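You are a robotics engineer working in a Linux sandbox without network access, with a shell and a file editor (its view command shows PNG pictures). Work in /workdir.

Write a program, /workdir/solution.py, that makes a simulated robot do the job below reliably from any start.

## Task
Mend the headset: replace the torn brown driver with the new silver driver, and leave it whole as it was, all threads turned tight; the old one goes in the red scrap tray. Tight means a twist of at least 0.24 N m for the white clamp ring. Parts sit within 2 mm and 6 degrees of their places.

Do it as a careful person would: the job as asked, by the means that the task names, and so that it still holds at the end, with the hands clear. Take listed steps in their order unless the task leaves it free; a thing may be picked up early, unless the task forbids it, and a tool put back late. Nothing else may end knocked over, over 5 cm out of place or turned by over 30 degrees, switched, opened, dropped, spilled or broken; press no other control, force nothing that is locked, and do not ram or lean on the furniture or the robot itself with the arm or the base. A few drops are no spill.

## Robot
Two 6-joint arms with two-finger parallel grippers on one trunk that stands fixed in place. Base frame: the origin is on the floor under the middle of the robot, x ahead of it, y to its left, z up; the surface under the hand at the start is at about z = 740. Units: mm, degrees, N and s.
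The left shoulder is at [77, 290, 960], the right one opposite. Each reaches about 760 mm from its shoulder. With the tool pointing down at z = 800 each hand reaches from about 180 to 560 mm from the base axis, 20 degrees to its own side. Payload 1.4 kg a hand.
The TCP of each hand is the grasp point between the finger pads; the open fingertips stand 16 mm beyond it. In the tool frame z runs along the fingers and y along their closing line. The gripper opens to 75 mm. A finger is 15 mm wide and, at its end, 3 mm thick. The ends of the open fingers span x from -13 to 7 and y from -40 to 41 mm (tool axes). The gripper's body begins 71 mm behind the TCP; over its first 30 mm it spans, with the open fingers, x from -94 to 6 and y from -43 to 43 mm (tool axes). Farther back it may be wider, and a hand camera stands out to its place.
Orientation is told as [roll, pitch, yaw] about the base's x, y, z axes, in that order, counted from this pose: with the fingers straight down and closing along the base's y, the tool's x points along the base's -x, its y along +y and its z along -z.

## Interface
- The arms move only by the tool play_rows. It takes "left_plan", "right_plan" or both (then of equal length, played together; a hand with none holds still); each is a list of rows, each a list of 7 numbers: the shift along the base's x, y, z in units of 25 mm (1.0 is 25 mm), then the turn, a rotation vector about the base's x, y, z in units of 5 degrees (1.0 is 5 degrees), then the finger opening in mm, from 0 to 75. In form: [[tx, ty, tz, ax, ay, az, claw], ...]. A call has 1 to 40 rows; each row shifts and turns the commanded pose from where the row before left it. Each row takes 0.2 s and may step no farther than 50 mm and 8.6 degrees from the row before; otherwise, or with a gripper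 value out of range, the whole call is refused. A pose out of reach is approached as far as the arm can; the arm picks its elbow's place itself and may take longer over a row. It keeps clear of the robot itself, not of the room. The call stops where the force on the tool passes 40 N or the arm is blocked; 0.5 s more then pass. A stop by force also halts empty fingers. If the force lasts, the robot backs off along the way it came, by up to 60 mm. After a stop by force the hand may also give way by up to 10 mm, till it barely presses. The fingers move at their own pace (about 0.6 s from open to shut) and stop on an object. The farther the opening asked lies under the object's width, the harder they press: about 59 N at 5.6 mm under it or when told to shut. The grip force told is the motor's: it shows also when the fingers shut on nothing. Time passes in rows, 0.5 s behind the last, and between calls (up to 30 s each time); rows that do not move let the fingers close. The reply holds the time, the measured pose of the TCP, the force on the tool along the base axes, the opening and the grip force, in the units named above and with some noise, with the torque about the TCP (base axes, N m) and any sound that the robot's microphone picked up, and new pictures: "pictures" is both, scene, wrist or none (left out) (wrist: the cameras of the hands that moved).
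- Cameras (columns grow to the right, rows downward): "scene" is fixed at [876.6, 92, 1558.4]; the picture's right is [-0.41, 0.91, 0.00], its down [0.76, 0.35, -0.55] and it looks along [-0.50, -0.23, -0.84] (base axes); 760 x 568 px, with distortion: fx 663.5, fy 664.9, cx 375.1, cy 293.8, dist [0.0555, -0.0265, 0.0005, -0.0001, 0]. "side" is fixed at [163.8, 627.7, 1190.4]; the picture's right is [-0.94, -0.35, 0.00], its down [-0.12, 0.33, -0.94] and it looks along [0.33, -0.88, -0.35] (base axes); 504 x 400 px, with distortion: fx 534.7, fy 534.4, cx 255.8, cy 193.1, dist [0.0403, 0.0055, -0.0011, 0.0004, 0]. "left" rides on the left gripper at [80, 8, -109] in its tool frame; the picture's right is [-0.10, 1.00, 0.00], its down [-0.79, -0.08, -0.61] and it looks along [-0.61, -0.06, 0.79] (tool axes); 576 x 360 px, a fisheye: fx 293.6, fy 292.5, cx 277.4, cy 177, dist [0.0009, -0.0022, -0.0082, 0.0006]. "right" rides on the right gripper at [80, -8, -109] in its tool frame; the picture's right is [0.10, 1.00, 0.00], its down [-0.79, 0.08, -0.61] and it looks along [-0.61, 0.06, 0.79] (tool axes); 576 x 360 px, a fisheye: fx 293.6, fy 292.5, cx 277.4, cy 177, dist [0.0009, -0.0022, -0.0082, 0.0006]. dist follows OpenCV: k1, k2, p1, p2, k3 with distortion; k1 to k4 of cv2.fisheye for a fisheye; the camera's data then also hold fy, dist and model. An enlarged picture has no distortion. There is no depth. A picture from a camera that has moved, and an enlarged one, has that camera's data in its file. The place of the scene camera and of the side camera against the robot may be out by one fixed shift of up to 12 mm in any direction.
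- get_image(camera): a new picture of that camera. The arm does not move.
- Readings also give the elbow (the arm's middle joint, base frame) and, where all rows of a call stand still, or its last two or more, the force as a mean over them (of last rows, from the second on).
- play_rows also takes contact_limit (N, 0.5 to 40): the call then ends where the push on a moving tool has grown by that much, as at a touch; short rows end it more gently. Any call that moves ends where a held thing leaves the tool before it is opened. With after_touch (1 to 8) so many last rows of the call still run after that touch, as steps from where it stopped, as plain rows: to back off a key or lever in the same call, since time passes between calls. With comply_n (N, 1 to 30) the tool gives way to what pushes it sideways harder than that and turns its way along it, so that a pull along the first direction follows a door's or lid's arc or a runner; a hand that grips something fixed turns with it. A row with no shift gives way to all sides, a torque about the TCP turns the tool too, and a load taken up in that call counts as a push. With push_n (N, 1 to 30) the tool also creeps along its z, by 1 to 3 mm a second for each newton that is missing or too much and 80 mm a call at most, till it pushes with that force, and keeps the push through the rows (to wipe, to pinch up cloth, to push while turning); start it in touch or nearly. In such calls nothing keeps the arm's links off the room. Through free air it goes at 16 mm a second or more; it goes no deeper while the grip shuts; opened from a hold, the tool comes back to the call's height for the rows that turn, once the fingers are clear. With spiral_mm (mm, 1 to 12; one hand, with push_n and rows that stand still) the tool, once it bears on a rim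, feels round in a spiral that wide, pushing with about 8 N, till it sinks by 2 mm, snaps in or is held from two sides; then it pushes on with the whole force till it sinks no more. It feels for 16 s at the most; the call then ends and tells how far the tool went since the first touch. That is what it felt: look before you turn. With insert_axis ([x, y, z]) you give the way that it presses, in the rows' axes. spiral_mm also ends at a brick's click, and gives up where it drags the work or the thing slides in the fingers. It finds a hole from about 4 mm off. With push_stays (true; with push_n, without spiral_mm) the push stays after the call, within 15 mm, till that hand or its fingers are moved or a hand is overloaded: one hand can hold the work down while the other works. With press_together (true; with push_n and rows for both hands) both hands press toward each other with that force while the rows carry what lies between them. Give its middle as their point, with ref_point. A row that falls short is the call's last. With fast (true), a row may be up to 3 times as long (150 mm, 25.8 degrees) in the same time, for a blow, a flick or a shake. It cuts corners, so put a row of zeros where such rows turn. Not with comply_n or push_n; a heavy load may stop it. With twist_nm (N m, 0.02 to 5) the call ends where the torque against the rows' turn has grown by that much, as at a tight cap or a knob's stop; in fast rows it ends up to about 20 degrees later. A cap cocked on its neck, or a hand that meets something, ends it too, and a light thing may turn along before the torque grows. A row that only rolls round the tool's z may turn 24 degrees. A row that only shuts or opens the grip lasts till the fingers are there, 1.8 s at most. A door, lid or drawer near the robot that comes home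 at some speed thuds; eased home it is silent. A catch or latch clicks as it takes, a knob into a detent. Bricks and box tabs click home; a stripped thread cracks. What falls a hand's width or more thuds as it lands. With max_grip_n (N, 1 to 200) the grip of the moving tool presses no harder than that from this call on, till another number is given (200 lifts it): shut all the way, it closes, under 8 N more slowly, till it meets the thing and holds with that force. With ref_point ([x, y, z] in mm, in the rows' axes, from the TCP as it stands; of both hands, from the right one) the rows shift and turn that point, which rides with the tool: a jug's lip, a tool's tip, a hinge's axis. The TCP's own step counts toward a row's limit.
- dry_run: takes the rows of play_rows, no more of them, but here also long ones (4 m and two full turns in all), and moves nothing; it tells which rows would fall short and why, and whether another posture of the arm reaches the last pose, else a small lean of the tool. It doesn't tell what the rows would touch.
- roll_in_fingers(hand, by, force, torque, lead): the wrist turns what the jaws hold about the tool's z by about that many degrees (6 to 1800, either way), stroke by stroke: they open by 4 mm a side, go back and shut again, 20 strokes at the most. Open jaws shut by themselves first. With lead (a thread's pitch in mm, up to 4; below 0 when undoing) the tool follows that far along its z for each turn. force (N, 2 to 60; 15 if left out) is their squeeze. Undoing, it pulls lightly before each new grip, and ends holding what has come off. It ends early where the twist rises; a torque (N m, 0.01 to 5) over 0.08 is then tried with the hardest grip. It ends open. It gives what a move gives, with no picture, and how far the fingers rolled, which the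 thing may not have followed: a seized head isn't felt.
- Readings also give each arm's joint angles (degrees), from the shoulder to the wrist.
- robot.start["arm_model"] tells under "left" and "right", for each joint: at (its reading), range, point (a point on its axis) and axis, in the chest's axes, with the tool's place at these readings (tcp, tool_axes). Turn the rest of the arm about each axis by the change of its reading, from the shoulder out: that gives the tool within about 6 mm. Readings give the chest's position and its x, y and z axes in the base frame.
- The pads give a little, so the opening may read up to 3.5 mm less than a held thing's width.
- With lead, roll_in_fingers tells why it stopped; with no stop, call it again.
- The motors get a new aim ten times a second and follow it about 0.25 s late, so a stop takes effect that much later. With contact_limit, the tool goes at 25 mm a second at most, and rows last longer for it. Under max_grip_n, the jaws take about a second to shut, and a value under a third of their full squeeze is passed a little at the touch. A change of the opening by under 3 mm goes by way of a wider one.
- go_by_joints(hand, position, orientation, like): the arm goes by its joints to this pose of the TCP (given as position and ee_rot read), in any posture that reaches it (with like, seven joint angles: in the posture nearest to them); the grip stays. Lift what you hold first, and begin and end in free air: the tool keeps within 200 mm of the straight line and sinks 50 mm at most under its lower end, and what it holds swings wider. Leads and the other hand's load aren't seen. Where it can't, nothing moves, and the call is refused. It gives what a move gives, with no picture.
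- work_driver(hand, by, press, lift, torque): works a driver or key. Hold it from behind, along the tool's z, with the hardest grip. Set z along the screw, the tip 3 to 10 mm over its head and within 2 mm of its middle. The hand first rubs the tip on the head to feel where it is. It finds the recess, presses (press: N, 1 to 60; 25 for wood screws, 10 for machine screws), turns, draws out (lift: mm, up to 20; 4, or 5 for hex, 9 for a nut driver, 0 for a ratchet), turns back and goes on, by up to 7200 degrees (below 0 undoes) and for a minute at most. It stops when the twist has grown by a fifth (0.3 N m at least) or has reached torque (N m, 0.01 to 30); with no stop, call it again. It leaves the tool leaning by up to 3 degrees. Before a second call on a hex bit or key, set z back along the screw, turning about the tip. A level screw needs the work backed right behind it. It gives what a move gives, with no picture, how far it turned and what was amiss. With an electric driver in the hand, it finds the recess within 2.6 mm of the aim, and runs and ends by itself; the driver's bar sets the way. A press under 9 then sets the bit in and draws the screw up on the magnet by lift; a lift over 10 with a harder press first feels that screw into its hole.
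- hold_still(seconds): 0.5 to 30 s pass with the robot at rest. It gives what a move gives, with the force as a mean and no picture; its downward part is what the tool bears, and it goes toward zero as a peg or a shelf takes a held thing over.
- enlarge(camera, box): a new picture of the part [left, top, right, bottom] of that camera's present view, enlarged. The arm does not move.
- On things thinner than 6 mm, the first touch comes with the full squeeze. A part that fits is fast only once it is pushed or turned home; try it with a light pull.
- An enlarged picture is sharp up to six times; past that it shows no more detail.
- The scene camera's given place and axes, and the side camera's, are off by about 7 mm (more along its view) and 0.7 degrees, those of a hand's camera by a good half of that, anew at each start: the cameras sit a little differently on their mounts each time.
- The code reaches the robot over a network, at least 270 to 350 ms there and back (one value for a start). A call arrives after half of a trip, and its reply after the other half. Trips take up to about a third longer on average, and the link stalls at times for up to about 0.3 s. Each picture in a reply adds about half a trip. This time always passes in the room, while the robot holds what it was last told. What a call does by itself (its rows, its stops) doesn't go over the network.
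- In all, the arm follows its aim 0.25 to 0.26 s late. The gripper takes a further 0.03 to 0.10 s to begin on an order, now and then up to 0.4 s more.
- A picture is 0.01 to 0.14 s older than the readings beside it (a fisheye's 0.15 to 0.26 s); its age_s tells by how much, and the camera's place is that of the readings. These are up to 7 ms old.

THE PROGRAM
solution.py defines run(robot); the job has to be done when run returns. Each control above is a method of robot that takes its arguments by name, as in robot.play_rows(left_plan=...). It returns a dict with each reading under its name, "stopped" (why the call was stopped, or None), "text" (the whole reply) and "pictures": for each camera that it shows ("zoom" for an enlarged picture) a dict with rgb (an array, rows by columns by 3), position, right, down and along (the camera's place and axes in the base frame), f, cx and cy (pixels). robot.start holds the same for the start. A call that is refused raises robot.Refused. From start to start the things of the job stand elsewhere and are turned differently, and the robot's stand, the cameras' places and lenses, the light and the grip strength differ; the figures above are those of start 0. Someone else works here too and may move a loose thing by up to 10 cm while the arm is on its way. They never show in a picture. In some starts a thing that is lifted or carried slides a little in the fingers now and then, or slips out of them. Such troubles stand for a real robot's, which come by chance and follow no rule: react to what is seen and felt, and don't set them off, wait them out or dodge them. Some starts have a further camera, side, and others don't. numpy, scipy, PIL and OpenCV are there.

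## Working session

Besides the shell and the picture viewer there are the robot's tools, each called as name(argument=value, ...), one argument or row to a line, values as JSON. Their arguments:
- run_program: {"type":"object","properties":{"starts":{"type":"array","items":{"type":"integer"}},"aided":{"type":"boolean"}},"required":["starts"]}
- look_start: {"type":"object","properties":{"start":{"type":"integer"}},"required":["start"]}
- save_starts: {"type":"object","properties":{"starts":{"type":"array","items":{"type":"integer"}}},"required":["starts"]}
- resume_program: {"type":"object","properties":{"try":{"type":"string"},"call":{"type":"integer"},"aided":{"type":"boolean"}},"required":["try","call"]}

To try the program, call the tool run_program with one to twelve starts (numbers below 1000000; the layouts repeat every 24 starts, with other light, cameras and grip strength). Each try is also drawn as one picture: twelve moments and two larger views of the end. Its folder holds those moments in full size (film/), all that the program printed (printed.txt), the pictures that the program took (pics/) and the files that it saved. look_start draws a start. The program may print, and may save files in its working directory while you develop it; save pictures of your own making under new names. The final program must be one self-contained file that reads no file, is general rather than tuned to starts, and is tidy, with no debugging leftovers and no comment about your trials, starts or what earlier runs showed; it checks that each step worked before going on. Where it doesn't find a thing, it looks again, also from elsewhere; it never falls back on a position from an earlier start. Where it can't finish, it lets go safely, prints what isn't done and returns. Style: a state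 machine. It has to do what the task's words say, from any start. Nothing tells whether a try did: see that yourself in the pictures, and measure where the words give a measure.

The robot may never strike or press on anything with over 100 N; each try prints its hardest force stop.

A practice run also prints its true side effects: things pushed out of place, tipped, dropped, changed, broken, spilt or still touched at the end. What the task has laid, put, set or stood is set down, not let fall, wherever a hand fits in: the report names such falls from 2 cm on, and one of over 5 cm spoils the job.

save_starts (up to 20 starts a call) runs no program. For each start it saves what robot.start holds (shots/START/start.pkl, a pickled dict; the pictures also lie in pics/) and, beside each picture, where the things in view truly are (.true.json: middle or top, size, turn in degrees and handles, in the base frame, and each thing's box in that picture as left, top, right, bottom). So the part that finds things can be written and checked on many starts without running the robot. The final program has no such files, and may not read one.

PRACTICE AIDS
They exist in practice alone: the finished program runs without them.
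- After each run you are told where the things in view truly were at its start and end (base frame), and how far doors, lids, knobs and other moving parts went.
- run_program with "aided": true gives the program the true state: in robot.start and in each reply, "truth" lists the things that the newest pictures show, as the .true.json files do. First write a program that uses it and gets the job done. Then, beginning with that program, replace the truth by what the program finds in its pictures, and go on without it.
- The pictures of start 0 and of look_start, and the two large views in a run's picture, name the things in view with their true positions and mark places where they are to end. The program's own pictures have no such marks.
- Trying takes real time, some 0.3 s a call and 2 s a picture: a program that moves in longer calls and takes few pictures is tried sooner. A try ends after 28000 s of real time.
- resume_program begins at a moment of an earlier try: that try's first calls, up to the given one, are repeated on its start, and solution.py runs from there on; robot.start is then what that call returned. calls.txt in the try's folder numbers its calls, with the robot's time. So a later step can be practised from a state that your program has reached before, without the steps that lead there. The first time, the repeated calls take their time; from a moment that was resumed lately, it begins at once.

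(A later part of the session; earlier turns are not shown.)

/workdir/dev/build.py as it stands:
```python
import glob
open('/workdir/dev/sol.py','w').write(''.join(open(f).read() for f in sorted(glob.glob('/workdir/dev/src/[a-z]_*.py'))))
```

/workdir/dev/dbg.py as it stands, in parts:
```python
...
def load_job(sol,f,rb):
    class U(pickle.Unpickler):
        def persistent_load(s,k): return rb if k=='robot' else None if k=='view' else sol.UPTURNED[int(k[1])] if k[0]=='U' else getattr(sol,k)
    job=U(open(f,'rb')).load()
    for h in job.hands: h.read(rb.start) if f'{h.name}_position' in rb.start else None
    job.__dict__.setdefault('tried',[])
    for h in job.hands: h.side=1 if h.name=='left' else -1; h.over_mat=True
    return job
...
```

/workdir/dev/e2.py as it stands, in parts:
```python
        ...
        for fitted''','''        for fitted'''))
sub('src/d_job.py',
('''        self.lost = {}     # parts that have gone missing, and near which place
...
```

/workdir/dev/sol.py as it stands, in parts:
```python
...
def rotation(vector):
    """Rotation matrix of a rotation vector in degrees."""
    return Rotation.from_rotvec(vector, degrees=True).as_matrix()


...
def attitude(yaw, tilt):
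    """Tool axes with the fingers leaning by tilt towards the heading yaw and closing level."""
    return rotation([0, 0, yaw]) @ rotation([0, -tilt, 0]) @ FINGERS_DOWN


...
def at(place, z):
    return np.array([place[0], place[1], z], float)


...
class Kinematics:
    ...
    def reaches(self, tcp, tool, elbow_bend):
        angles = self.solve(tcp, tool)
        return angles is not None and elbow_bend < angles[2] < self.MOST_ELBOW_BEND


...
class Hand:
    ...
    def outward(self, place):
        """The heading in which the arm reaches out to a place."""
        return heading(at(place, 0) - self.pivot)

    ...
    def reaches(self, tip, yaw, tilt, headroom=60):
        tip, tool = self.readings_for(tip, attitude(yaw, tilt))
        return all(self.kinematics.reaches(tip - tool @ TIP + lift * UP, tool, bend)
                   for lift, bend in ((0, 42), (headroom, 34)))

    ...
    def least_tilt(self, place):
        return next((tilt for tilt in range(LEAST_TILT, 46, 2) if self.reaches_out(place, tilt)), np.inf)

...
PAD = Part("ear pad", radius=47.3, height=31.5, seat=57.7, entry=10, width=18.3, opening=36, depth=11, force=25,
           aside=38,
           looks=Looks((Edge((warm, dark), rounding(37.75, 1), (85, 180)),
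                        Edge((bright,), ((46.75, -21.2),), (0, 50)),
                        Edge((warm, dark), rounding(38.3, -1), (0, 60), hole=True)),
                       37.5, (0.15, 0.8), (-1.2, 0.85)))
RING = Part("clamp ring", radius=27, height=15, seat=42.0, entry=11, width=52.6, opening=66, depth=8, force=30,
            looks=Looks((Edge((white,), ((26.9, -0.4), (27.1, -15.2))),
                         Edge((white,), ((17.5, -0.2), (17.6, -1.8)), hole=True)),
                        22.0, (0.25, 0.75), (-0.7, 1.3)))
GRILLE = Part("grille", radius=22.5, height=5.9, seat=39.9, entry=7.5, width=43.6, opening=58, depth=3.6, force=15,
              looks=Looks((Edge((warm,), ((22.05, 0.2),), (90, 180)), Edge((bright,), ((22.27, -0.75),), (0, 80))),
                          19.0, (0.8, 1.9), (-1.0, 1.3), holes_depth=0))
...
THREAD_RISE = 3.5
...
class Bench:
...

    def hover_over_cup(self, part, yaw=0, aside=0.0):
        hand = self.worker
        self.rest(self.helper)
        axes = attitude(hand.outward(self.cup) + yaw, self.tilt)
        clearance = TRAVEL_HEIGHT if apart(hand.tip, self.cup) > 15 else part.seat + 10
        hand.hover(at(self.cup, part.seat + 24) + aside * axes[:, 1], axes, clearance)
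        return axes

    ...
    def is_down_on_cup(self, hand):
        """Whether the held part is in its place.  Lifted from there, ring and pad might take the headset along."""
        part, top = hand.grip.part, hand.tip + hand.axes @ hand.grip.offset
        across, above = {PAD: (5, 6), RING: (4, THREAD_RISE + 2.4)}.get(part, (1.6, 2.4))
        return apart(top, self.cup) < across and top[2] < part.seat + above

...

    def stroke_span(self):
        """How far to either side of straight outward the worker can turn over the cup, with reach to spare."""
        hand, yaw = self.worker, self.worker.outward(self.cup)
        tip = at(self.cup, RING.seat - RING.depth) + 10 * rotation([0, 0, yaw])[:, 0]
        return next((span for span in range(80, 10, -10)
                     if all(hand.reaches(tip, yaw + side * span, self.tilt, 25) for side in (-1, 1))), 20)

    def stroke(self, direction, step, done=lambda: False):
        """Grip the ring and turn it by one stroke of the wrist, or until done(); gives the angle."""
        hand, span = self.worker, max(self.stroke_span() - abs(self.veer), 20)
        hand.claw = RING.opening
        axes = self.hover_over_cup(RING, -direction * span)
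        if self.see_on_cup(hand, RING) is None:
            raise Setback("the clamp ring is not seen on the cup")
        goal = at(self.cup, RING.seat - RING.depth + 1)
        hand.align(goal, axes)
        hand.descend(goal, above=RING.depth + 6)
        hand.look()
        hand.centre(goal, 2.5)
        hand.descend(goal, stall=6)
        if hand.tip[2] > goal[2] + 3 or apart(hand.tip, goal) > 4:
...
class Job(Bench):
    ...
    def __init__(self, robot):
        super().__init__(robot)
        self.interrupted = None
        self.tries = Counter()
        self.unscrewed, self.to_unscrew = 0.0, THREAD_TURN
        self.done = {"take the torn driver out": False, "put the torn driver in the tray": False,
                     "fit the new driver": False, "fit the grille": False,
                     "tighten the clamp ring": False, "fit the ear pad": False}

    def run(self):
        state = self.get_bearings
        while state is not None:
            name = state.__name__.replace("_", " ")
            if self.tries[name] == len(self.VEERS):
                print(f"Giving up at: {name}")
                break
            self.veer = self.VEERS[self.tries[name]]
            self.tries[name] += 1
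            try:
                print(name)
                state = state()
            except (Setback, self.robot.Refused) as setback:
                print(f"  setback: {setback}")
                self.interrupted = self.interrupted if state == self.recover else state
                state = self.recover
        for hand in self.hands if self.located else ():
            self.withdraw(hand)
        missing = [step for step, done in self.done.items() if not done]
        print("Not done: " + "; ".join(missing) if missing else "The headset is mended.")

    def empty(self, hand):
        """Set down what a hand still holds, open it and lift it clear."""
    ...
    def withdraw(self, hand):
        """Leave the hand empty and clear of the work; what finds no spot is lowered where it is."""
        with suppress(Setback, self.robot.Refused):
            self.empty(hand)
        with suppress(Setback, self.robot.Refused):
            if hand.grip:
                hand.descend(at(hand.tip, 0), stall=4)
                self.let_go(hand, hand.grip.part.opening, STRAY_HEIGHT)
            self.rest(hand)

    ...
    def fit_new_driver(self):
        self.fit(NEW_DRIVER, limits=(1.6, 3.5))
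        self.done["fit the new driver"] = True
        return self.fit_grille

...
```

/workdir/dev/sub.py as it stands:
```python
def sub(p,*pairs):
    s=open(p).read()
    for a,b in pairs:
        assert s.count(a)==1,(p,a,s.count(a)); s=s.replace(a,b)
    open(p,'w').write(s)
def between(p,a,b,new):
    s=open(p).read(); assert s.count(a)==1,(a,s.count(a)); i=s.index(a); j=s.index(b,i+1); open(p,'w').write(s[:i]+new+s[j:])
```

run_program(
  starts=[168,169,170,171,172,173,174,188,189,190,191,186],
)

```text
start 168: the program ran to its end; ended at 1148 s after 867 calls; force stops 0; side effects: none; picture: runs/068_start168/film.png
truly, at the start (base frame, mm): new silver driver middle [424.0, -84.0, 760.0], turned -74.0 degrees; copper grille middle [497.0, 95.0, 789.0], turned -90.0 degrees; white clamp ring middle [497.0, 95.0, 787.0], turned -90.0 degrees; grey ear pad middle [497.0, 95.0, 793.0], turned -90.0 degrees; torn brown driver middle [497.0, 95.0, 783.0], turned -90.0 degrees; scrap top [395.0, -215.0, 756.0], turned -90.0 degrees; red scrap tray middle [395.0, -215.0, 763.0], turned -90.0 degrees; one-ear headset middle [437.0, 98.0, 768.0], turned -90.0 degrees; teal work board middle [435.0, 65.0, 756.0], turned -90.0 degrees
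truly, at the end (base frame, mm): new silver driver middle [498.0, 94.0, 783.0], turned -55.0 degrees; copper grille middle [498.0, 94.0, 789.0], turned -95.0 degrees; white clamp ring middle [498.0, 94.0, 786.0], turned -55.0 degrees; grey ear pad middle [498.0, 94.0, 793.0], turned -82.0 degrees; torn brown driver middle [397.0, -214.0, 764.0], turned -132.0 degrees; scrap top [395.0, -215.0, 756.0], turned -90.0 degrees; red scrap tray middle [395.0, -215.0, 763.0], turned -90.0 degrees; one-ear headset middle [439.0, 98.0, 768.0], turned -91.0 degrees; teal work board middle [435.0, 65.0, 756.0], turned -90.0 degrees
get bearings
loosen pad
take pad off
unscrew ring
take ring off
take grille off
take old driver out
scrap old driver
check tray
fit new driver
fit grille
set ring on
tighten ring
fit pad
The headset is mended.

start 169: the program ran to its end; ended at 1233 s after 905 calls; force stops 0; side effects: none; picture: runs/068_start169/film.png
truly, at the start (base frame, mm): new silver driver middle [484.0, -186.0, 760.0], turned 64.0 degrees; copper grille middle [497.0, 95.0, 789.0], turned -90.0 degrees; white clamp ring middle [497.0, 95.0, 787.0], turned -90.0 degrees; grey ear pad middle [497.0, 95.0, 793.0], turned -90.0 degrees; torn brown driver middle [497.0, 95.0, 783.0], turned -90.0 degrees; scrap top [395.0, -215.0, 756.0], turned -90.0 degrees; red scrap tray middle [395.0, -215.0, 763.0], turned -90.0 degrees; one-ear headset middle [437.0, 98.0, 768.0], turned -90.0 degrees; teal work board middle [435.0, 65.0, 756.0], turned -90.0 degrees
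truly, at the end (base frame, mm): new silver driver middle [496.0, 95.0, 783.0], turned 81.0 degrees; copper grille middle [496.0, 95.0, 789.0], turned -95.0 degrees; white clamp ring middle [497.0, 95.0, 786.0], turned -35.0 degrees; grey ear pad middle [497.0, 95.0, 793.0], turned -87.0 degrees; torn brown driver middle [397.0, -215.0, 764.0], turned -132.0 degrees; scrap top [395.0, -215.0, 756.0], turned -90.0 degrees; red scrap tray middle [395.0, -215.0, 763.0], turned -90.0 degrees; one-ear headset middle [437.0, 98.0, 768.0], turned -91.0 degrees; teal work board middle [435.0, 65.0, 756.0], turned -90.0 degrees
get bearings
loosen pad
take pad off
unscrew ring
take ring off
take grille off
take old driver out
scrap old driver
check tray
fit new driver
fit grille
set ring on
tighten ring
fit pad
The headset is mended.

start 170: the program ran to its end; ended at 1288 s after 932 calls; force stops 0; side effects: none; picture: runs/068_start170/film.png
truly, at the start (base frame, mm): new silver driver middle [624.0, -74.0, 760.0], turned 151.0 degrees; copper grille middle [426.0, 136.0, 789.0], turned -45.0 degrees; white clamp ring middle [426.0, 136.0, 787.0], turned -45.0 degrees; grey ear pad middle [426.0, 136.0, 793.0], turned -45.0 degrees; torn brown driver middle [426.0, 136.0, 783.0], turned -45.0 degrees; scrap top [573.0, -156.0, 756.0], turned -45.0 degrees; one-ear headset middle [382.0, 95.0, 768.0], turned -45.0 degrees; teal work board middle [403.0, 71.0, 756.0], turned -45.0 degrees; red scrap tray middle [573.0, -156.0, 763.0], turned -45.0 degrees; headset leaflet middle [720.0, 227.0, 873.0], turned -36.0 degrees
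truly, at the end (base frame, mm): new silver driver middle [427.0, 136.0, 783.0], turned -179.0 degrees; copper grille middle [426.0, 136.0, 789.0], turned -91.0 degrees; white clamp ring middle [427.0, 136.0, 786.0], turned -9.0 degrees; grey ear pad middle [427.0, 136.0, 793.0], turned -46.0 degrees; torn brown driver middle [575.0, -155.0, 764.0], turned -89.0 degrees; scrap top [573.0, -156.0, 756.0], turned -45.0 degrees; one-ear headset middle [383.0, 97.0, 768.0], turned -46.0 degrees; teal work board middle [403.0, 71.0, 756.0], turned -45.0 degrees; red scrap tray middle [573.0, -156.0, 763.0], turned -45.0 degrees
get bearings
loosen pad
take pad off
unscrew ring
take ring off
take grille off
take old driver out
scrap old driver
check tray
fit new driver
fit grille
set ring on
tighten ring
fit pad
The headset is mended.

start 171: the program ran to its end; ended at 1312 s after 924 calls; force stops 0; side effects: none; picture: runs/068_start171/film.png
truly, at the start (base frame, mm): new silver driver middle [506.0, 17.0, 760.0], turned 38.0 degrees; copper grille middle [547.0, 195.0, 789.0], turned -90.0 degrees; white clamp ring middle [547.0, 195.0, 787.0], turned -90.0 degrees; grey ear pad middle [547.0, 195.0, 793.0], turned -90.0 degrees; torn brown driver middle [547.0, 195.0, 783.0], turned -90.0 degrees; scrap top [445.0, -115.0, 756.0], turned -90.0 degrees; one-ear headset middle [487.0, 198.0, 768.0], turned -90.0 degrees; red scrap tray middle [445.0, -115.0, 763.0], turned -90.0 degrees; teal work board middle [485.0, 165.0, 756.0], turned -90.0 degrees
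truly, at the end (base frame, mm): new silver driver middle [545.0, 195.0, 783.0], turned 53.0 degrees; copper grille middle [545.0, 195.0, 789.0], turned -96.0 degrees; white clamp ring middle [546.0, 195.0, 786.0], turned -58.0 degrees; grey ear pad middle [546.0, 195.0, 793.0], turned -89.0 degrees; torn brown driver middle [449.0, -116.0, 764.0], turned -89.0 degrees; scrap top [445.0, -115.0, 756.0], turned -90.0 degrees; red scrap tray middle [445.0, -115.0, 763.0], turned -90.0 degrees; one-ear headset middle [486.0, 198.0, 768.0], turned -91.0 degrees; teal work board middle [485.0, 165.0, 756.0], turned -90.0 degrees
get bearings
loosen pad
take pad off
unscrew ring
take ring off
take grille off
take old driver out
scrap old driver
  setback: the torn driver no longer lies where it did
recover
scrap old driver
check tray
fit new driver
fit grille
set ring on
tighten ring
fit pad
The headset is mended.

start 172: the program ran to its end; ended at 1497 s after 1121 calls; force stops 0; side effects: none; picture: runs/068_start172/film.png
truly, at the start (base frame, mm): new silver driver middle [503.0, -7.0, 760.0], turned 123.0 degrees; copper grille middle [447.0, 195.0, 789.0], turned -90.0 degrees; white clamp ring middle [447.0, 195.0, 787.0], turned -90.0 degrees; grey ear pad middle [447.0, 195.0, 793.0], turned -90.0 degrees; torn brown driver middle [447.0, 195.0, 783.0], turned -90.0 degrees; scrap top [495.0, -107.0, 756.0], turned 7.0 degrees; one-ear headset middle [387.0, 198.0, 768.0], turned -90.0 degrees; teal work board middle [385.0, 165.0, 756.0], turned -90.0 degrees; red scrap tray middle [495.0, -107.0, 763.0], turned 7.0 degrees; headset leaflet middle [712.0, 170.0, 873.0], turned -83.0 degrees
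truly, at the end (base frame, mm): new silver driver middle [446.0, 195.0, 783.0], turned 140.0 degrees; copper grille middle [445.0, 195.0, 789.0], turned -94.0 degrees; white clamp ring middle [446.0, 195.0, 786.0], turned -59.0 degrees; grey ear pad middle [446.0, 195.0, 793.0], turned -89.0 degrees; torn brown driver middle [496.0, -108.0, 764.0], turned -136.0 degrees; scrap top [495.0, -107.0, 756.0], turned 7.0 degrees; one-ear headset middle [386.0, 198.0, 768.0], turned -91.0 degrees; teal work board middle [385.0, 165.0, 756.0], turned -90.0 degrees; red scrap tray middle [495.0, -107.0, 763.0], turned 7.0 degrees
get bearings
loosen pad
take pad off
unscrew ring
take ring off
take grille off
take old driver out
scrap old driver
check tray
fit new driver
  setback: the fingers sit too deep or too high on the driver
recover
fit new driver
  setback: the fingers sit too deep or too high on the driver
recover
fit new driver
  setback: the fingers do not get round the new driver
recover
fit new driver
  setback: the new driver does not go down into its place
recover
fit new driver
fit grille
set ring on
tighten ring
fit pad
The headset is mended.

start 173: the program ran to its end; ended at 1162 s after 860 calls; force stops 0; side effects: none; picture: runs/068_start173/film.png
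truly, at the start (base frame, mm): new silver driver middle [582.0, 148.0, 760.0], turned 102.0 degrees; copper grille middle [497.0, 145.0, 789.0], turned -90.0 degrees; white clamp ring middle [497.0, 145.0, 787.0], turned -90.0 degrees; grey ear pad middle [497.0, 145.0, 793.0], turned -90.0 degrees; torn brown driver middle [497.0, 145.0, 783.0], turned -90.0 degrees; scrap top [395.0, -165.0, 756.0], turned -90.0 degrees; red scrap tray middle [395.0, -165.0, 763.0], turned -90.0 degrees; one-ear headset middle [437.0, 148.0, 768.0], turned -90.0 degrees; teal work board middle [435.0, 115.0, 756.0], turned -90.0 degrees
truly, at the end (base frame, mm): new silver driver middle [495.0, 145.0, 783.0], turned 117.0 degrees; copper grille middle [495.0, 145.0, 789.0], turned -101.0 degrees; white clamp ring middle [496.0, 145.0, 786.0], turned -57.0 degrees; grey ear pad middle [496.0, 145.0, 793.0], turned -90.0 degrees; torn brown driver middle [397.0, -165.0, 764.0], turned -148.0 degrees; scrap top [395.0, -165.0, 756.0], turned -90.0 degrees; red scrap tray middle [395.0, -165.0, 763.0], turned -90.0 degrees; one-ear headset middle [436.0, 148.0, 768.0], turned -91.0 degrees; teal work board middle [435.0, 115.0, 756.0], turned -90.0 degrees
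get bearings
loosen pad
take pad off
unscrew ring
take ring off
take grille off
take old driver out
scrap old driver
check tray
fit new driver
fit grille
set ring on
tighten ring
fit pad
The headset is mended.

start 174: the program ran to its end; ended at 1406 s after 1011 calls; force stops 0; side effects: none; picture: runs/068_start174/film.png
truly, at the start (base frame, mm): new silver driver middle [502.0, -94.0, 760.0], turned 55.0 degrees; copper grille middle [497.0, 195.0, 789.0], turned -90.0 degrees; white clamp ring middle [497.0, 195.0, 787.0], turned -90.0 degrees; grey ear pad middle [497.0, 195.0, 793.0], turned -90.0 degrees; torn brown driver middle [497.0, 195.0, 783.0], turned -90.0 degrees; scrap top [395.0, -115.0, 756.0], turned -90.0 degrees; one-ear headset middle [437.0, 198.0, 768.0], turned -90.0 degrees; teal work board middle [435.0, 165.0, 756.0], turned -90.0 degrees; red scrap tray middle [395.0, -115.0, 763.0], turned -90.0 degrees; headset leaflet middle [751.0, 102.0, 873.0], turned -99.0 degrees
truly, at the end (base frame, mm): new silver driver middle [497.0, 195.0, 783.0], turned 11.0 degrees; copper grille middle [496.0, 195.0, 789.0], turned -96.0 degrees; white clamp ring middle [497.0, 195.0, 786.0], turned -60.0 degrees; grey ear pad middle [497.0, 195.0, 793.0], turned -89.0 degrees; torn brown driver middle [396.0, -117.0, 764.0], turned -141.0 degrees; scrap top [395.0, -115.0, 756.0], turned -90.0 degrees; red scrap tray middle [395.0, -115.0, 763.0], turned -90.0 degrees; one-ear headset middle [437.0, 198.0, 768.0], turned -91.0 degrees; teal work board middle [435.0, 165.0, 756.0], turned -90.0 degrees
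get bearings
loosen pad
take pad off
unscrew ring
take ring off
take grille off
  setback: the fingers do not get round the grille
recover
take grille off
take old driver out
scrap old driver
check tray
fit new driver
  setback: the right arm was stopped: stopped in row 7 (right hand): the held thing left the tool; the commanded pose is now the measured one
recover
fit new driver
fit grille
set ring on
tighten ring
fit pad
The headset is mended.

start 188: the program ran to its end; ended at 1315 s after 976 calls; force stops 0; side effects: none; picture: runs/068_start188/film.png
truly, at the start (base frame, mm): new silver driver middle [486.0, -221.0, 760.0], turned -2.0 degrees; copper grille middle [447.0, 95.0, 789.0], turned -90.0 degrees; white clamp ring middle [447.0, 95.0, 787.0], turned -90.0 degrees; grey ear pad middle [447.0, 95.0, 793.0], turned -90.0 degrees; torn brown driver middle [447.0, 95.0, 783.0], turned -90.0 degrees; scrap top [345.0, -215.0, 756.0], turned -90.0 degrees; red scrap tray middle [345.0, -215.0, 763.0], turned -90.0 degrees; one-ear headset middle [387.0, 98.0, 768.0], turned -90.0 degrees; teal work board middle [385.0, 65.0, 756.0], turned -90.0 degrees
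truly, at the end (base frame, mm): new silver driver middle [446.0, 95.0, 783.0], turned 47.0 degrees; copper grille middle [446.0, 95.0, 789.0], turned -93.0 degrees; white clamp ring middle [446.0, 95.0, 786.0], turned -36.0 degrees; grey ear pad middle [446.0, 95.0, 793.0], turned -82.0 degrees; torn brown driver middle [348.0, -215.0, 764.0], turned -133.0 degrees; scrap top [345.0, -215.0, 756.0], turned -90.0 degrees; red scrap tray middle [345.0, -215.0, 763.0], turned -90.0 degrees; one-ear headset middle [387.0, 98.0, 768.0], turned -91.0 degrees; teal work board middle [385.0, 65.0, 756.0], turned -90.0 degrees
get bearings
loosen pad
take pad off
unscrew ring
take ring off
take grille off
take old driver out
scrap old driver
check tray
fit new driver
fit grille
set ring on
tighten ring
fit pad
The headset is mended.

start 189: the program ran to its end; ended at 1308 s after 962 calls; force stops 0; side effects: none; picture: runs/068_start189/film.png
truly, at the start (base frame, mm): new silver driver middle [574.0, -55.0, 760.0], turned 161.0 degrees; copper grille middle [497.0, 145.0, 789.0], turned -90.0 degrees; white clamp ring middle [497.0, 145.0, 787.0], turned -90.0 degrees; grey ear pad middle [497.0, 145.0, 793.0], turned -90.0 degrees; torn brown driver middle [497.0, 145.0, 783.0], turned -90.0 degrees; scrap top [395.0, -165.0, 756.0], turned -90.0 degrees; one-ear headset middle [437.0, 147.0, 768.0], turned -90.0 degrees; teal work board middle [435.0, 115.0, 756.0], turned -90.0 degrees; red scrap tray middle [395.0, -165.0, 763.0], turned -90.0 degrees
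truly, at the end (base frame, mm): new silver driver middle [496.0, 145.0, 783.0], turned 180.0 degrees; copper grille middle [496.0, 145.0, 789.0], turned -86.0 degrees; white clamp ring middle [497.0, 144.0, 786.0], turned -66.0 degrees; grey ear pad middle [497.0, 144.0, 793.0], turned -97.0 degrees; torn brown driver middle [398.0, -165.0, 764.0], turned -144.0 degrees; scrap top [395.0, -165.0, 756.0], turned -90.0 degrees; red scrap tray middle [395.0, -165.0, 763.0], turned -90.0 degrees; one-ear headset middle [437.0, 148.0, 768.0], turned -91.0 degrees; teal work board middle [435.0, 115.0, 756.0], turned -90.0 degrees
get bearings
loosen pad
take pad off
unscrew ring
take ring off
take grille off
take old driver out
scrap old driver
check tray
fit new driver
fit grille
  setback: the grille no longer lies where it did
recover
fit grille
set ring on
tighten ring
fit pad
The headset is mended.

start 190: the program ran to its end; ended at 2345 s after 1681 calls; force stops 0; side effects: none; picture: runs/068_start190/film.png
truly, at the start (base frame, mm): new silver driver middle [626.0, -185.0, 760.0], turned 85.0 degrees; copper grille middle [547.0, 95.0, 789.0], turned -90.0 degrees; white clamp ring middle [547.0, 95.0, 787.0], turned -90.0 degrees; grey ear pad middle [547.0, 95.0, 793.0], turned -90.0 degrees; torn brown driver middle [547.0, 95.0, 783.0], turned -90.0 degrees; scrap top [445.0, -215.0, 756.0], turned -90.0 degrees; red scrap tray middle [445.0, -215.0, 763.0], turned -90.0 degrees; teal work board middle [485.0, 65.0, 756.0], turned -90.0 degrees; one-ear headset middle [487.0, 98.0, 768.0], turned -90.0 degrees
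truly, at the end (base frame, mm): new silver driver middle [549.0, 93.0, 783.0], turned 99.0 degrees; copper grille middle [549.0, 93.0, 789.0], turned -99.0 degrees; white clamp ring middle [549.0, 93.0, 786.0], turned -75.0 degrees; grey ear pad middle [549.0, 93.0, 793.0], turned -122.0 degrees; torn brown driver middle [444.0, -216.0, 764.0], turned -131.0 degrees; scrap top [445.0, -215.0, 756.0], turned -90.0 degrees; red scrap tray middle [445.0, -215.0, 763.0], turned -90.0 degrees; one-ear headset middle [489.0, 97.0, 768.0], turned -92.0 degrees; teal work board middle [485.0, 65.0, 756.0], turned -90.0 degrees
get bearings
loosen pad
take pad off
unscrew ring
take ring off
take grille off
take old driver out
scrap old driver
check tray
fit new driver
fit grille
set ring on
tighten ring
fit pad
  setback: the left arm was stopped: stopped in row 7 (left hand): the held thing left the tool; the commanded pose is now the measured one
recover
fit pad
The headset is mended.

start 191: the program ran to its end; ended at 2148 s after 1624 calls; force stops 0; side effects: none; picture: runs/068_start191/film.png
truly, at the start (base frame, mm): new silver driver middle [539.0, -29.0, 760.0], turned 68.0 degrees; copper grille middle [547.0, 145.0, 789.0], turned -90.0 degrees; white clamp ring middle [547.0, 145.0, 787.0], turned -90.0 degrees; grey ear pad middle [547.0, 145.0, 793.0], turned -90.0 degrees; torn brown driver middle [547.0, 145.0, 783.0], turned -90.0 degrees; scrap top [523.0, -137.0, 756.0], turned 147.0 degrees; one-ear headset middle [487.0, 147.0, 768.0], turned -90.0 degrees; teal work board middle [485.0, 115.0, 756.0], turned -90.0 degrees; red scrap tray middle [523.0, -137.0, 763.0], turned 147.0 degrees
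truly, at the end (base frame, mm): new silver driver middle [549.0, 147.0, 783.0], turned 78.0 degrees; copper grille middle [549.0, 147.0, 789.0], turned -96.0 degrees; white clamp ring middle [549.0, 147.0, 786.0], turned -74.0 degrees; grey ear pad middle [549.0, 147.0, 793.0], turned -92.0 degrees; torn brown driver middle [523.0, -137.0, 764.0], turned -159.0 degrees; scrap top [523.0, -137.0, 756.0], turned 147.0 degrees; red scrap tray middle [523.0, -137.0, 763.0], turned 147.0 degrees; one-ear headset middle [489.0, 149.0, 768.0], turned -90.0 degrees; teal work board middle [485.0, 115.0, 756.0], turned -90.0 degrees
get bearings
loosen pad
take pad off
unscrew ring
take ring off
take grille off
take old driver out
scrap old driver
check tray
fit new driver
fit grille
set ring on
tighten ring
fit pad
The headset is mended.

start 186: the program crashed; ended at 1152 s after 813 calls; force stops 0; side effects: none; picture: runs/068_start186/film.png
truly, at the start (base frame, mm): new silver driver middle [500.0, -106.0, 760.0], turned -35.0 degrees; copper grille middle [547.0, 95.0, 789.0], turned -90.0 degrees; white clamp ring middle [547.0, 95.0, 787.0], turned -90.0 degrees; grey ear pad middle [547.0, 95.0, 793.0], turned -90.0 degrees; torn brown driver middle [547.0, 95.0, 783.0], turned -90.0 degrees; scrap top [445.0, -215.0, 756.0], turned -90.0 degrees; red scrap tray middle [445.0, -215.0, 763.0], turned -90.0 degrees; teal work board middle [485.0, 65.0, 756.0], turned -90.0 degrees; one-ear headset middle [487.0, 97.0, 768.0], turned -90.0 degrees
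truly, at the end (base frame, mm): new silver driver middle [399.0, -77.0, 760.0], turned -12.0 degrees; copper grille middle [543.0, 269.0, 755.0], turned -70.0 degrees; white clamp ring middle [456.0, 293.0, 760.0], turned -13.0 degrees; grey ear pad middle [402.0, 196.0, 767.0], turned -87.0 degrees; torn brown driver middle [447.0, -216.0, 764.0], turned -128.0 degrees; scrap top [445.0, -215.0, 756.0], turned -90.0 degrees; red scrap tray middle [445.0, -215.0, 763.0], turned -90.0 degrees; one-ear headset middle [489.0, 97.0, 768.0], turned -88.0 degrees; teal work board middle [485.0, 65.0, 756.0], turned -90.0 degrees
                                                                             ~^^^
  File "/workdir/dev/sol.py", line 2080, in fit_new_driver
    self.fit(NEW_DRIVER, limits=(1.6, 3.5))
    ~~~~~~~~^^^^^^^^^^^^^^^^^^^^^^^^^^^^^^^
  File "/workdir/dev/sol.py", line 2075, in fit
    self.put_on(part, rise)
    ~~~~~~~~~~~^^^^^^^^^^^^
  File "/workdir/dev/sol.py", line 1806, in put_on
    self.fetch(hand, part, self.tilt, max(self.tilt, MOST_SEATING_TILT), part.depth)
    ~~~~~~~~~~^^^^^^^^^^^^^^^^^^^^^^^^^^^^^^^^^^^^^^^^^^^^^^^^^^^^^^^^^^^^^^^^^^^^^^
  File "/workdir/dev/sol.py", line 1799, in fetch
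    self.pick_up(hand, part, max(least_tilt, hand.least_tilt(top)), depth)
    ~~~~~~~~~~~~^^^^^^^^^^^^^^^^^^^^^^^^^^^^^^^^^^^^^^^^^^^^^^^^^^^^^^^^^^
  File "/workdir/dev/sol.py", line 1512, in pick_up
    yaw = hand.outward(top) + self.veer * hand.reaches(top, hand.outward(top) + self.veer, tilt, 40)
                                          ~~~~~~~~~~~~^^^^^^^^^^^^^^^^^^^^^^^^^^^^^^^^^^^^^^^^^^^^^^
  File "/workdir/dev/sol.py", line 534, in reaches
    return all(self.kinematics.reaches(tip - tool @ TIP + lift * UP, tool, bend)
               for lift, bend in ((0, 42), (headroom, 34)))
  File "/workdir/dev/sol.py", line 534, in <genexpr>
    return all(self.kinematics.reaches(tip - tool @ TIP + lift * UP, tool, bend)
               ~~~~~~~~~~~~~~~~~~~~~~~^^^^^^^^^^^^^^^^^^^^^^^^^^^^^^^^^^^^^^^^^^
  File "/workdir/dev/sol.py", line 132, in reaches
    angles = self.solve(tcp, tool)
  File "/workdir/dev/sol.py", line 123, in solve
    error = self.WEIGHTS * np.r_[tcp - now, rotation_vector(tool @ now_tool.T)]
                                            ~~~~~~~~~~~~~~~^^^^^^^^^^^^^^^^^^^
  File "/workdir/dev/sol.py", line 46, in rotation_vector
    return Rotation.from_matrix(matrix).as_rotvec(degrees=True)
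           ~~~~~~~~~~~~~~~~~~~~^^^^^^^^
  File "scipy/spatial/transform/_rotation.pyx", line 1159, in scipy.spatial.transform._rotation.Rotation.from_matrix
    u, s, vh = gufunc(a, signature=signature)
               ~~~~~~^^^^^^^^^^^^^^^^^^^^^^^^
    raise LinAlgError("SVD did not converge")
numpy.linalg.LinAlgError: SVD did not converge
```

```bash
cd /workdir/dev; cat > t3.py <<'E'
import sol,dbg,glob,pickle,numpy as np
class R: start={}
f=glob.glob('../runs/068_start186/job_*fit_new_driver.pk')[0]; job=dbg.load_job(sol,f,R)
print([h.keep_off for h in job.hands],job.tilt,job.worker.name)
E
python3 t3.py; grep -v '^ *File' ../runs/068_start186/log.txt | tail -5 | cut -c1-150; for s in 190 191 186 171 168; do echo $s $(grep -o 'stroke -\?1 angle=[0-9]*' ../runs/068_start$s/log.txt | sed 's/.*=//' | tr '\n' ' ') $(grep -A3 '== unscrew' ../runs/068_start$s/log.txt | grep -o 'rpy=[^]]*' | head -1); done; grep -A135 '== fit_new_driver' ../runs/068_start172/log.txt | grep -v 'cup \[' | sed 's/  */ /g; s/guess=\[[^]]*\]//; s/at_h=\[[^]]*\]//; s/n=\[[^]]*\]//' | cut -c1-130 | head -130
```

```text
[array([-187.8, -328.3,  215. ]), array([-199.3,  317.4,  215. ])] 18 left
      fit new driver: guess=[-126.8 -191.2   16. ] top=[-125.8 -190.6   15.1] at_h=[-126.5 -191.1   16. ] lean=1.4 q=1.00
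    [798] look r  tip=[ -81.2 -139.7   34.9] rpy=[ -0.2 -12.4  32.7] jump=[-0.1 -0.7 -0.1] n=[252] w=39.1
    [802] descend () {'above': 9} ok=True steps=3 tip-goal=[-1.   0.1  9. ]
    [803] look r  tip=[ -84.2 -140.    18.3] rpy=[ -0.2 -12.3  33.2] jump=[ 0.4 -0.2 -0.1] n=[211] w=39.1
    [807] descend () {'stall': 4} ok=True steps=4 tip-goal=[-0.6 -0.4  0.6]
190 39 38 39 39 39 39 39 39 39 38 39 39 39 39 39 39 39 38 39 39 39 39 39 38 39 39 39 38 38 39 38 39 38 39 38 38 39 38 37 37 5 rpy=[ 0.6 -20.1 -42.3
191 39 39 39 39 39 39 39 39 39 39 39 39 39 39 39 39 39 39 39 39 39 39 39 39 39 39 39 39 39 39 39 39 39 39 39 39 39 39 38 25 rpy=[ 0.6 -14.2 -37.1
186 39 39 39 39 58 59 59 59 39 58 59 39 58 39 59 39 rpy=[ 0.5 -17.9 -41.8
171 159 159 159 159 159 159 158 159 159 134 rpy=[ -1.7 -12.4 -91.8
168 158 159 159 159 159 159 158 159 159 126 rpy=[ 0.6 -11.6 -104.
 == fit_new_driver at call 426, t=600.7, real 17:29:25
 [428] look r tip=[-121.2 -323.6 217. ] rpy=[ -1.7 -12.6 65. ] jump=[0.5 3.2 0.4]  w=75.2
 fit new driver:  top=[ 120.8 -168.5 13.5]  lean=0.8 q=0.90
 [432] look l tip=[ 119.4 -172.8 43. ] rpy=[ -0.5 -16.5 -34.7] jump=[-0.9 -0.7 -0.6]  w=54.2
 fit new driver:  top=[ 118.2 -171.7 16.1]  lean=0.5 q=0.94
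 [436] look l tip=[ 122.2 -174.5 44. ] rpy=[ -1.3 -16.4 -5. ] jump=[ 2.4 -0.5 0.4]  w=54.2
 fit new driver:  top=[ 118.2 -171.8 15.8]  lean=0.2 q=0.99
 [440] descend () {'above': 12.6} ok=True steps=2 tip-goal=[-0.5 -0. 13.7]
 [442] look l tip=[ 118. -170.9 24.1] rpy=[ 0. -15.9 -4.4] jump=[ 0. 0.1 -0.5]  w=54.2
 [442] relook x2
 fit new driver:  top=[ 118.4 -171.7 15.7]  lean=0.2 q=1.00
 [446] descend () {'above': 7.1} ok=True steps=3 tip-goal=[ 1.8 -0.3 7.8]
 [449] descend () {'stall': 3} ok=True steps=3 tip-goal=[-1.2 0.8 -0.4]
 [451] shut 12 w=38.7 moved=[ 0.3 0.5 -0. ] lag=[ 0.4 -1.3 2.2]
 [452] look l tip=[ 120.5 -171.4 14.1] rpy=[ 0.3 -16.5 -4.5] jump=[ 0.3 -0.1 0. ]  w=38.7
 fit new driver:  top=[ 119.1 -171.4 15.1]  lean=0.2 q=1.00
 setback: the fingers sit too deep or too high on the driver
recover
 == recover at call 456, t=648.0, real 17:30:03
fit new driver
 == fit_new_driver at call 456, t=648.0, real 17:30:03
 [459] look l tip=[ 113.8 -171.9 34.3] rpy=[ 0.4 -15.1 -34.7] jump=[-3.5 -0.5 -0.5]  w=54.0
 fit new driver:  top=[ 118.5 -171.3 15.9]  lean=0.1 q=0.93
 [463] look l tip=[ 120.8 -176.4 44.9] rpy=[ -1.1 -16.5 -5.1] jump=[ 1.6 -1.4 0.6]  w=54.0
 fit new driver:  top=[ 118.3 -171.2 15.9]  lean=0.2 q=0.98
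 [468] descend () {'above': 12.6} ok=True steps=3 tip-goal=[-2.5 0.5 9.9]
 [469] look l tip=[ 117.3 -171.2 22.5] rpy=[ -0.1 -15.9 -4.9] jump=[ 0.1 -0.4 0.1]  w=54.0
 fit new driver:  top=[ 118.5 -171.2 15.7]  lean=0.2 q=1.00
 [472] descend () {'above': 7.1} ok=True steps=2 tip-goal=[-0.3 -0. 7.5]
 [476] descend () {'stall': 3} ok=True steps=4 tip-goal=[ 1.2 -0.7 0.3]
 [478] shut 12 w=38.7 moved=[-2.2 2.1 -3.9] lag=[-2.4 -3. -2.4]
 [479] look l tip=[ 118.8 -169.2 8.1] rpy=[ 0.2 -15.9 -4.7] jump=[ 0.2 0.2 -0.3]  w=38.7
 fit new driver:  top=[ 119.7 -169.3 15.1]  lean=0.3 q=1.00
 setback: the fingers sit too deep or too high on the driver
recover
 == recover at call 482, t=683.8, real 17:30:29
fit new driver
 == fit_new_driver at call 482, t=683.8, real 17:30:29
 [485] look l tip=[ 116.1 -167.3 28.5] rpy=[ 0.6 -15.1 -14.5] jump=[-0.2 1.2 -0.6]  w=53.6
 fit new driver:  top=[ 119.1 -169.2 15.6]  lean=0.3 q=0.96
 [489] look l tip=[ 120.6 -170.8 45.2] rpy=[ -0.9 -16.4 5.2] jump=[ 1.4 -0.1 0.9]  w=53.6
 fit new driver:  top=[ 118.6 -169.2 16.1]  lean=0.3 q=1.00
 [494] descend () {'above': 12.6} ok=True steps=4 tip-goal=[-1.6 0.7 11. ]
 [495] look l tip=[ 118.2 -169.1 23.6] rpy=[ -0.5 -15.9 5.1] jump=[-0.5 -0.7 0.1]  w=53.6
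 fit new driver:  top=[ 118.9 -169.2 15.8]  lean=0.1 q=1.00
 [497] descend () {'above': 7.1} ok=True steps=1 tip-goal=[-1.9 -0.5 7.9]
 [502] descend () {'stall': 3} ok=True steps=5 tip-goal=[-0.8 0.2 -6. ]
 [508] descend () {'above': 7.1} ok=True steps=3 tip-goal=[ 1.1 -1.1 8.4]
 [513] descend () {'stall': 3} ok=False steps=5 tip-goal=[0.6 0.6 2. ]
 setback: the fingers do not get round the new driver
recover
 == recover at call 513, t=719.3, real 17:30:51
fit new driver
 == fit_new_driver at call 515, t=724.0, real 17:30:52
 [518] look l tip=[ 114.6 -171.3 38.3] rpy=[ 0. -15.2 -54.6] jump=[-4.3 1. -1. ]  w=53.8
 fit new driver:  top=[ 119. -168.9 16.2]  lean=1.2 q=0.96
 [522] look l tip=[ 119.1 -173.7 37.4] rpy=[ -0.9 -16.5 -25.1] jump=[ 1.3 -1.2 0.3]  w=53.8
 fit new driver:  top=[ 118.8 -169.3 16. ]  lean=0.2 q=0.98
 [528] descend () {'above': 12.6} ok=True steps=4 tip-goal=[ 0.8 -1. 13. ]
 [529] look l tip=[ 121.2 -171.3 25.7] rpy=[ -0.2 -16.8 -23.9] jump=[ 0.4 -0.6 0.4]  w=53.8
 fit new driver:  top=[ 119. -169.3 15.8]  lean=0.1 q=1.00
 [531] descend () {'above': 7.1} ok=True steps=1 tip-goal=[-0.2 -0.7 7.7]
 [535] descend () {'stall': 3} ok=True steps=4 tip-goal=[-0.7 0.5 -1.9]
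 [537] shut 12 w=38.5 moved=[-0.1 0.3 -0.1] lag=[-1.5 -4.1 0.2]
 [538] look l tip=[ 119.9 -168.3 10.1] rpy=[ -0.1 -16.6 -23.9] jump=[ 0.4 0.3 -0.4]  w=38.5
 fit new driver:  top=[ 120. -168.4 15.2]  lean=0.4 q=1.00
 [554] look l tip=[64.8 27.3 55.1] rpy=[ 0.1 -16.3 -35.2] jump=[-0. 0.5 1.7]  w=38.6
 fit new driver:  top=[64.8 27.2 60.3]  lean=0.1 q=1.00
 [559] descend () {'above': 11} ok=True steps=2 tip-goal=[-0.1 -0.2 11.6]
 [560] look l tip=[63. 28.7 44.5] rpy=[ -0.1 -15.9 -35. ] jump=[ 0. -0. 0.]  w=38.6
 fit new driver:  top=[63. 28.7 49.7]  lean=0.5 q=1.00
 [564] descend () {'above': 6} ok=True steps=2 tip-goal=[-0.3 0.5 5.2]
 [565] look l tip=[62.7 29.3 37.9] rpy=[ -0.2 -15.8 -35. ] jump=[ 0. -0. -0.1]  w=38.6
 [570] descend () {'stall': 5} ok=False steps=5 tip-goal=[0.2 0.2 2.1]
 [571] look l tip=[63.5 29.1 35.4] rpy=[ -0.1 -15.9 -35. ] jump=[0.3 0.1 0.4]  w=38.6
 fit new driver:  top=[63.6 29.1 40.6]  lean=0.5 q=1.00
 [585] look l tip=[64.1 29.1 53.9] rpy=[ 0.1 -16.4 -35. ] jump=[-0.4 0.3 -0.2]  w=38.6
 fit new driver:  top=[64.1 29.1 59.1]  lean=0.1 q=1.00
 [589] descend () {'above': 11} ok=True steps=2 tip-goal=[-0.2 0.3 11.8]
 [590] look l tip=[63.1 29.4 44.2] rpy=[ 0. -16.3 -35. ] jump=[ 0.4 0.7 -0.1]  w=38.6
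 fit new driver:  top=[63.2 29.4 49.4]  lean=0.1 q=1.00
 [593] descend () {'above': 6} ok=True steps=1 tip-goal=[1.2 0.2 6.8]
 [594] look l tip=[64.3 29.2 39.4] rpy=[ 0. -16.5 -35. ] jump=[-0.1 -0.3 0. ]  w=38.6
 [596] look l tip=[63.6 29.4 38.9] rpy=[ 0. -16.4 -35. ] jump=[ 0.2 0.4 -0.1]  w=38.6
 [601] descend () {'stall': 5} ok=False steps=5 tip-goal=[-0.2 -0.1 2. ]
 [602] look l tip=[62.8 29.5 35.5] rpy=[ 0. -16.4 -35. ] jump=[0.1 0.6 0.7]  w=38.6
 fit new driver:  top=[62.9 29.5 40.7]  lean=0.2 q=1.00
 [617] look l tip=[64.7 28.7 52.7] rpy=[ 0.1 -16.5 -35. ] jump=[-0.2 -0.4 -0.6]  w=38.6
 fit new driver:  top=[64.8 28.6 57.9]  lean=0.2 q=1.00
 [621] descend () {'above': 11} ok=True steps=2 tip-goal=[ 0.6 -0.3 11.6]
 [622] look l tip=[63.8 29. 44.4] rpy=[ 0. -16.5 -35.1] jump=[0.2 0.5 0.1]  w=38.6
 fit new driver:  top=[63.9 28.9 49.7]  lean=0.2 q=1.00
 [626] descend () {'above': 6} ok=True steps=2 tip-goal=[-0.4 0.2 5.6]
 [627] look l tip=[62.8 29. 38. ] rpy=[ 0. -16.4 -35.1] jump=[ 0.1 -0. -0.2]  w=38.6
 [632] descend () {'stall': 5} ok=False steps=5 tip-goal=[-0. -0.1 2.1]
 [633] look l tip=[63.2 29. 35.5] rpy=[ 0. -16.5 -35.1] jump=[-0. 0.1 0.7]  w=38.6
 fit new driver:  top=[63.2 29. 40.7]  lean=0.3 q=1.00
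 setback: the new driver does not go down into its place
recover
 == recover at call 635, t=None, real 17:33:06
 [647] look l tip=[ 34.7 256.6 31.3] rpy=[ -1. -16.9 19.1] jump=[ 3.7 -2. 0.1]  w=38.6
 [651] descend () {'above': 9} ok=True steps=2 tip-goal=[-1.9 -0.6 10.2]
 [652] look l tip=[ 27.6 259.4 19.8] rpy=[ 0.1 -15.7 20. ] jump=[ 0.9 -0.2 -0.4]  w=38.6
 [657] descend () {'stall': 4} ok=True steps=5 tip-goal=[-0.1 0.3 0.6]
fit new driver
 == fit_new_driver at call 663, t=895.6, real 17:33:27
 [666] look l tip=[ 30.9 260.2 41.6] rpy=[ -0.5 -12.5 29.1] jump=[-0.2 0.9 0.4]  w=54.4
 fit new driver:  top=[ 28.5 260.3 14.8]  lean=2.8 q=0.90
 [670] look l tip=[ 29.7 263.2 40.9] rpy=[ 0.3 -12.6 20.2] jump=[-1. 1.2 -0.1]  w=54.4
 fit new driver:  top=[ 27.7 260.1 15.8]  lean=1.7 q=0.96
 [674] descend () {'above': 12.6} ok=True steps=2 tip-goal=[-0.4 0.9 13.9]
 [675] look l tip=[ 28.4 262.3 26.3] rpy=[ 0.3 -12.1 20.2] jump=[-0. 0.9 0. ]  w=54.4
 fit new driver:  top=[ 28. 260.4 15.5]  lean=0.4 q=0.98
 [677] descend () {'above': 7.1} ok=True steps=1 tip-goal=[1. 0.5 8.4]
 [681] descend () {'stall': 3} ok=True steps=4 tip-goal=[-0.2 -0.3 0.2]
 [683] shut 12 w=38.6 moved=[-1. -0.7 -0.7] lag=[-0.5 1.2 -0.7]
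 [684] look l tip=[ 27.9 259.6 11.6] rpy=[ 0.2 -11.8 19.7] jump=[ 0.1 -0.1 -0.5]  w=38.6
 fit new driver:  top=[ 28.6 259.7 15.1]  lean=0.2 q=0.99
 [700] look l tip=[65. 28.1 55.9] rpy=[ -0.5 -12.6 -5.3] jump=[-0.2 0.1 0.7]  w=38.6
 fit new driver:  top=[65.3 28. 59.8]  lean=1.1 q=1.00
 [705] descend () {'above': 11} ok=True steps=2 tip-goal=[-1.1 -0.7 11.8]
 [706] look l tip=[61.8 28.7 45.8] rpy=[ -0.1 -12.2 -4.9] jump=[ 0.1 0.1 -0.2]  w=38.6
 fit new driver:  top=[62.2 28.6 49.7]  lean=0.5 q=0.98
 [710] descend () {'above': 6} ok=True steps=2 tip-goal=[0. 0. 6.3]
 [711] look l tip=[62.8 28.3 40.8] rpy=[ -0.1 -12.4 -4.9] jump=[ 0.1 -1. 0.1]  w=38.6
 [714] look l tip=[62.5 28.4 40.2] rpy=[ -0.1 -12.3 -4.9] jump=[-0.2 -0.7 -0.1]  w=38.6
 [717] look l tip=[62.3 28.5 40. ] rpy=[ -0.1 -12.3 -5. ] jump=[-0.1 -0.4 -0.1]  w=38.6
 [722] look l tip=[61.9 28.9 38.7] rpy=[ -0. -12.1 -5. ] jump=[-0.2 -0.2 -0.1]  w=38.6
 [727] look l tip=[63.5 29.4 36.4] rpy=[ 0.1 -12. -5.1] jump=[ 0.1 -0.2 -0. ]  w=38.6
 [730] descend () {'stall': 5} ok=False steps=3 tip-goal=[ 0.6 -0. 1.9]
```

```bash
cd /workdir/dev; cat > e5.py <<'E'
from sub import *
between('src/d_job.py','    def stroke_span(self):','    def stroke(self','''    def widest_stroke(self):
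        """How far to either side the worker can turn over the cup with reach to spare, and with which tilt."""
        hand, yaw = self.worker, self.worker.outward(self.cup)
        tip = at(self.cup, RING.seat - RING.depth) + 10 * rotation([0, 0, yaw])[:, 0]
        strokes = [(span, tilt) for span in range(80, 10, -10) for tilt in (self.tilt, self.tilt + 6)]
        return next(((span, tilt) for span, tilt in strokes
                     if all(hand.reaches(tip, yaw + side * span, tilt, 25) for side in (-1, 1))), strokes[-1])

''')
sub('src/d_job.py',
('''        hand, span = self.worker, max(self.stroke_span() - abs(self.veer), 20)
        hand.claw = RING.opening
        axes = self.hover_over_cup(RING, -direction * span)
''','''        span, tilt = self.widest_stroke()
        hand, span = self.worker, max(span - abs(self.veer), 20)
        hand.claw = RING.opening
        axes = self.hover_over_cup(RING, -direction * span, tilt=tilt)
'''),
('''    def hover_over_cup(self, part, yaw=0, aside=0.0):''','''    def hover_over_cup(self, part, yaw=0, aside=0.0, tilt=None):'''),
('''attitude(hand.outward(self.cup) + yaw, self.tilt)''','''attitude(hand.outward(self.cup) + yaw, tilt or self.tilt)'''),
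('''max(least_tilt, hand.least_tilt(top)), depth)''','''np.clip(hand.least_tilt(top), least_tilt, most_tilt), depth)'''),
('''{PAD: (5, 6), RING: (4, THREAD_RISE + 2.4)}.get(part, (1.6, 2.4))''','''{PAD: (5, 6), RING: (4, THREAD_RISE + 2.4), GRILLE: (1.6, 2.4)}.get(part, (1.6, 3))'''),
('''        self.interrupted = None
''','''        self.troubles = (Setback, robot.Refused, ValueError, cv2.error)   # the last two from fits that break down
        self.interrupted = None
'''),
('''            except (Setback, self.robot.Refused) as setback:''','''            except self.troubles as setback:'''),
('''        with suppress(Setback, self.robot.Refused):
            self.empty(hand)
        with suppress(Setback, self.robot.Refused):
''','''        with suppress(*self.troubles):
            self.empty(hand)
        with suppress(*self.troubles):
'''))
E
python3 e5.py && python3 build.py && awk 'length>120' sol.py; python3 -c "import sol"; cp sol.py sol_069.py; cp wrap.py ../solution.py; ./lg.sh 068_start174 'get round the grille' 6 0 1 150
```

```text
[301] look l tip=[60.3 29.3 49. ] rpy=[-0.6 -11.4 -13.5] jump=[-0.8 -1.2 -0.1] n=[287] w=58.1
cup [61.1 30.8 -0.1]
fit grille: guess=[61.1 30.8 40.9] top=[60.4 30.9 39.7] at_h=[59.4 31.2 40.9] lean=0.0 q=1.00
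[305] descend () {'above': 7.1} ok=True steps=3 tip-goal=[3.4 -0.7 8. ]
[307] look l tip=[61. 29.3 40.8] rpy=[-0.5 -11.7 -13.8] jump=[-0.4 -1.4 -0.3] n=[279] w=58.1
[310] descend () {'stall': 3} ok=False steps=3 tip-goal=[1.5 -1.3 3.5]
setback: the fingers do not get round the grille
```

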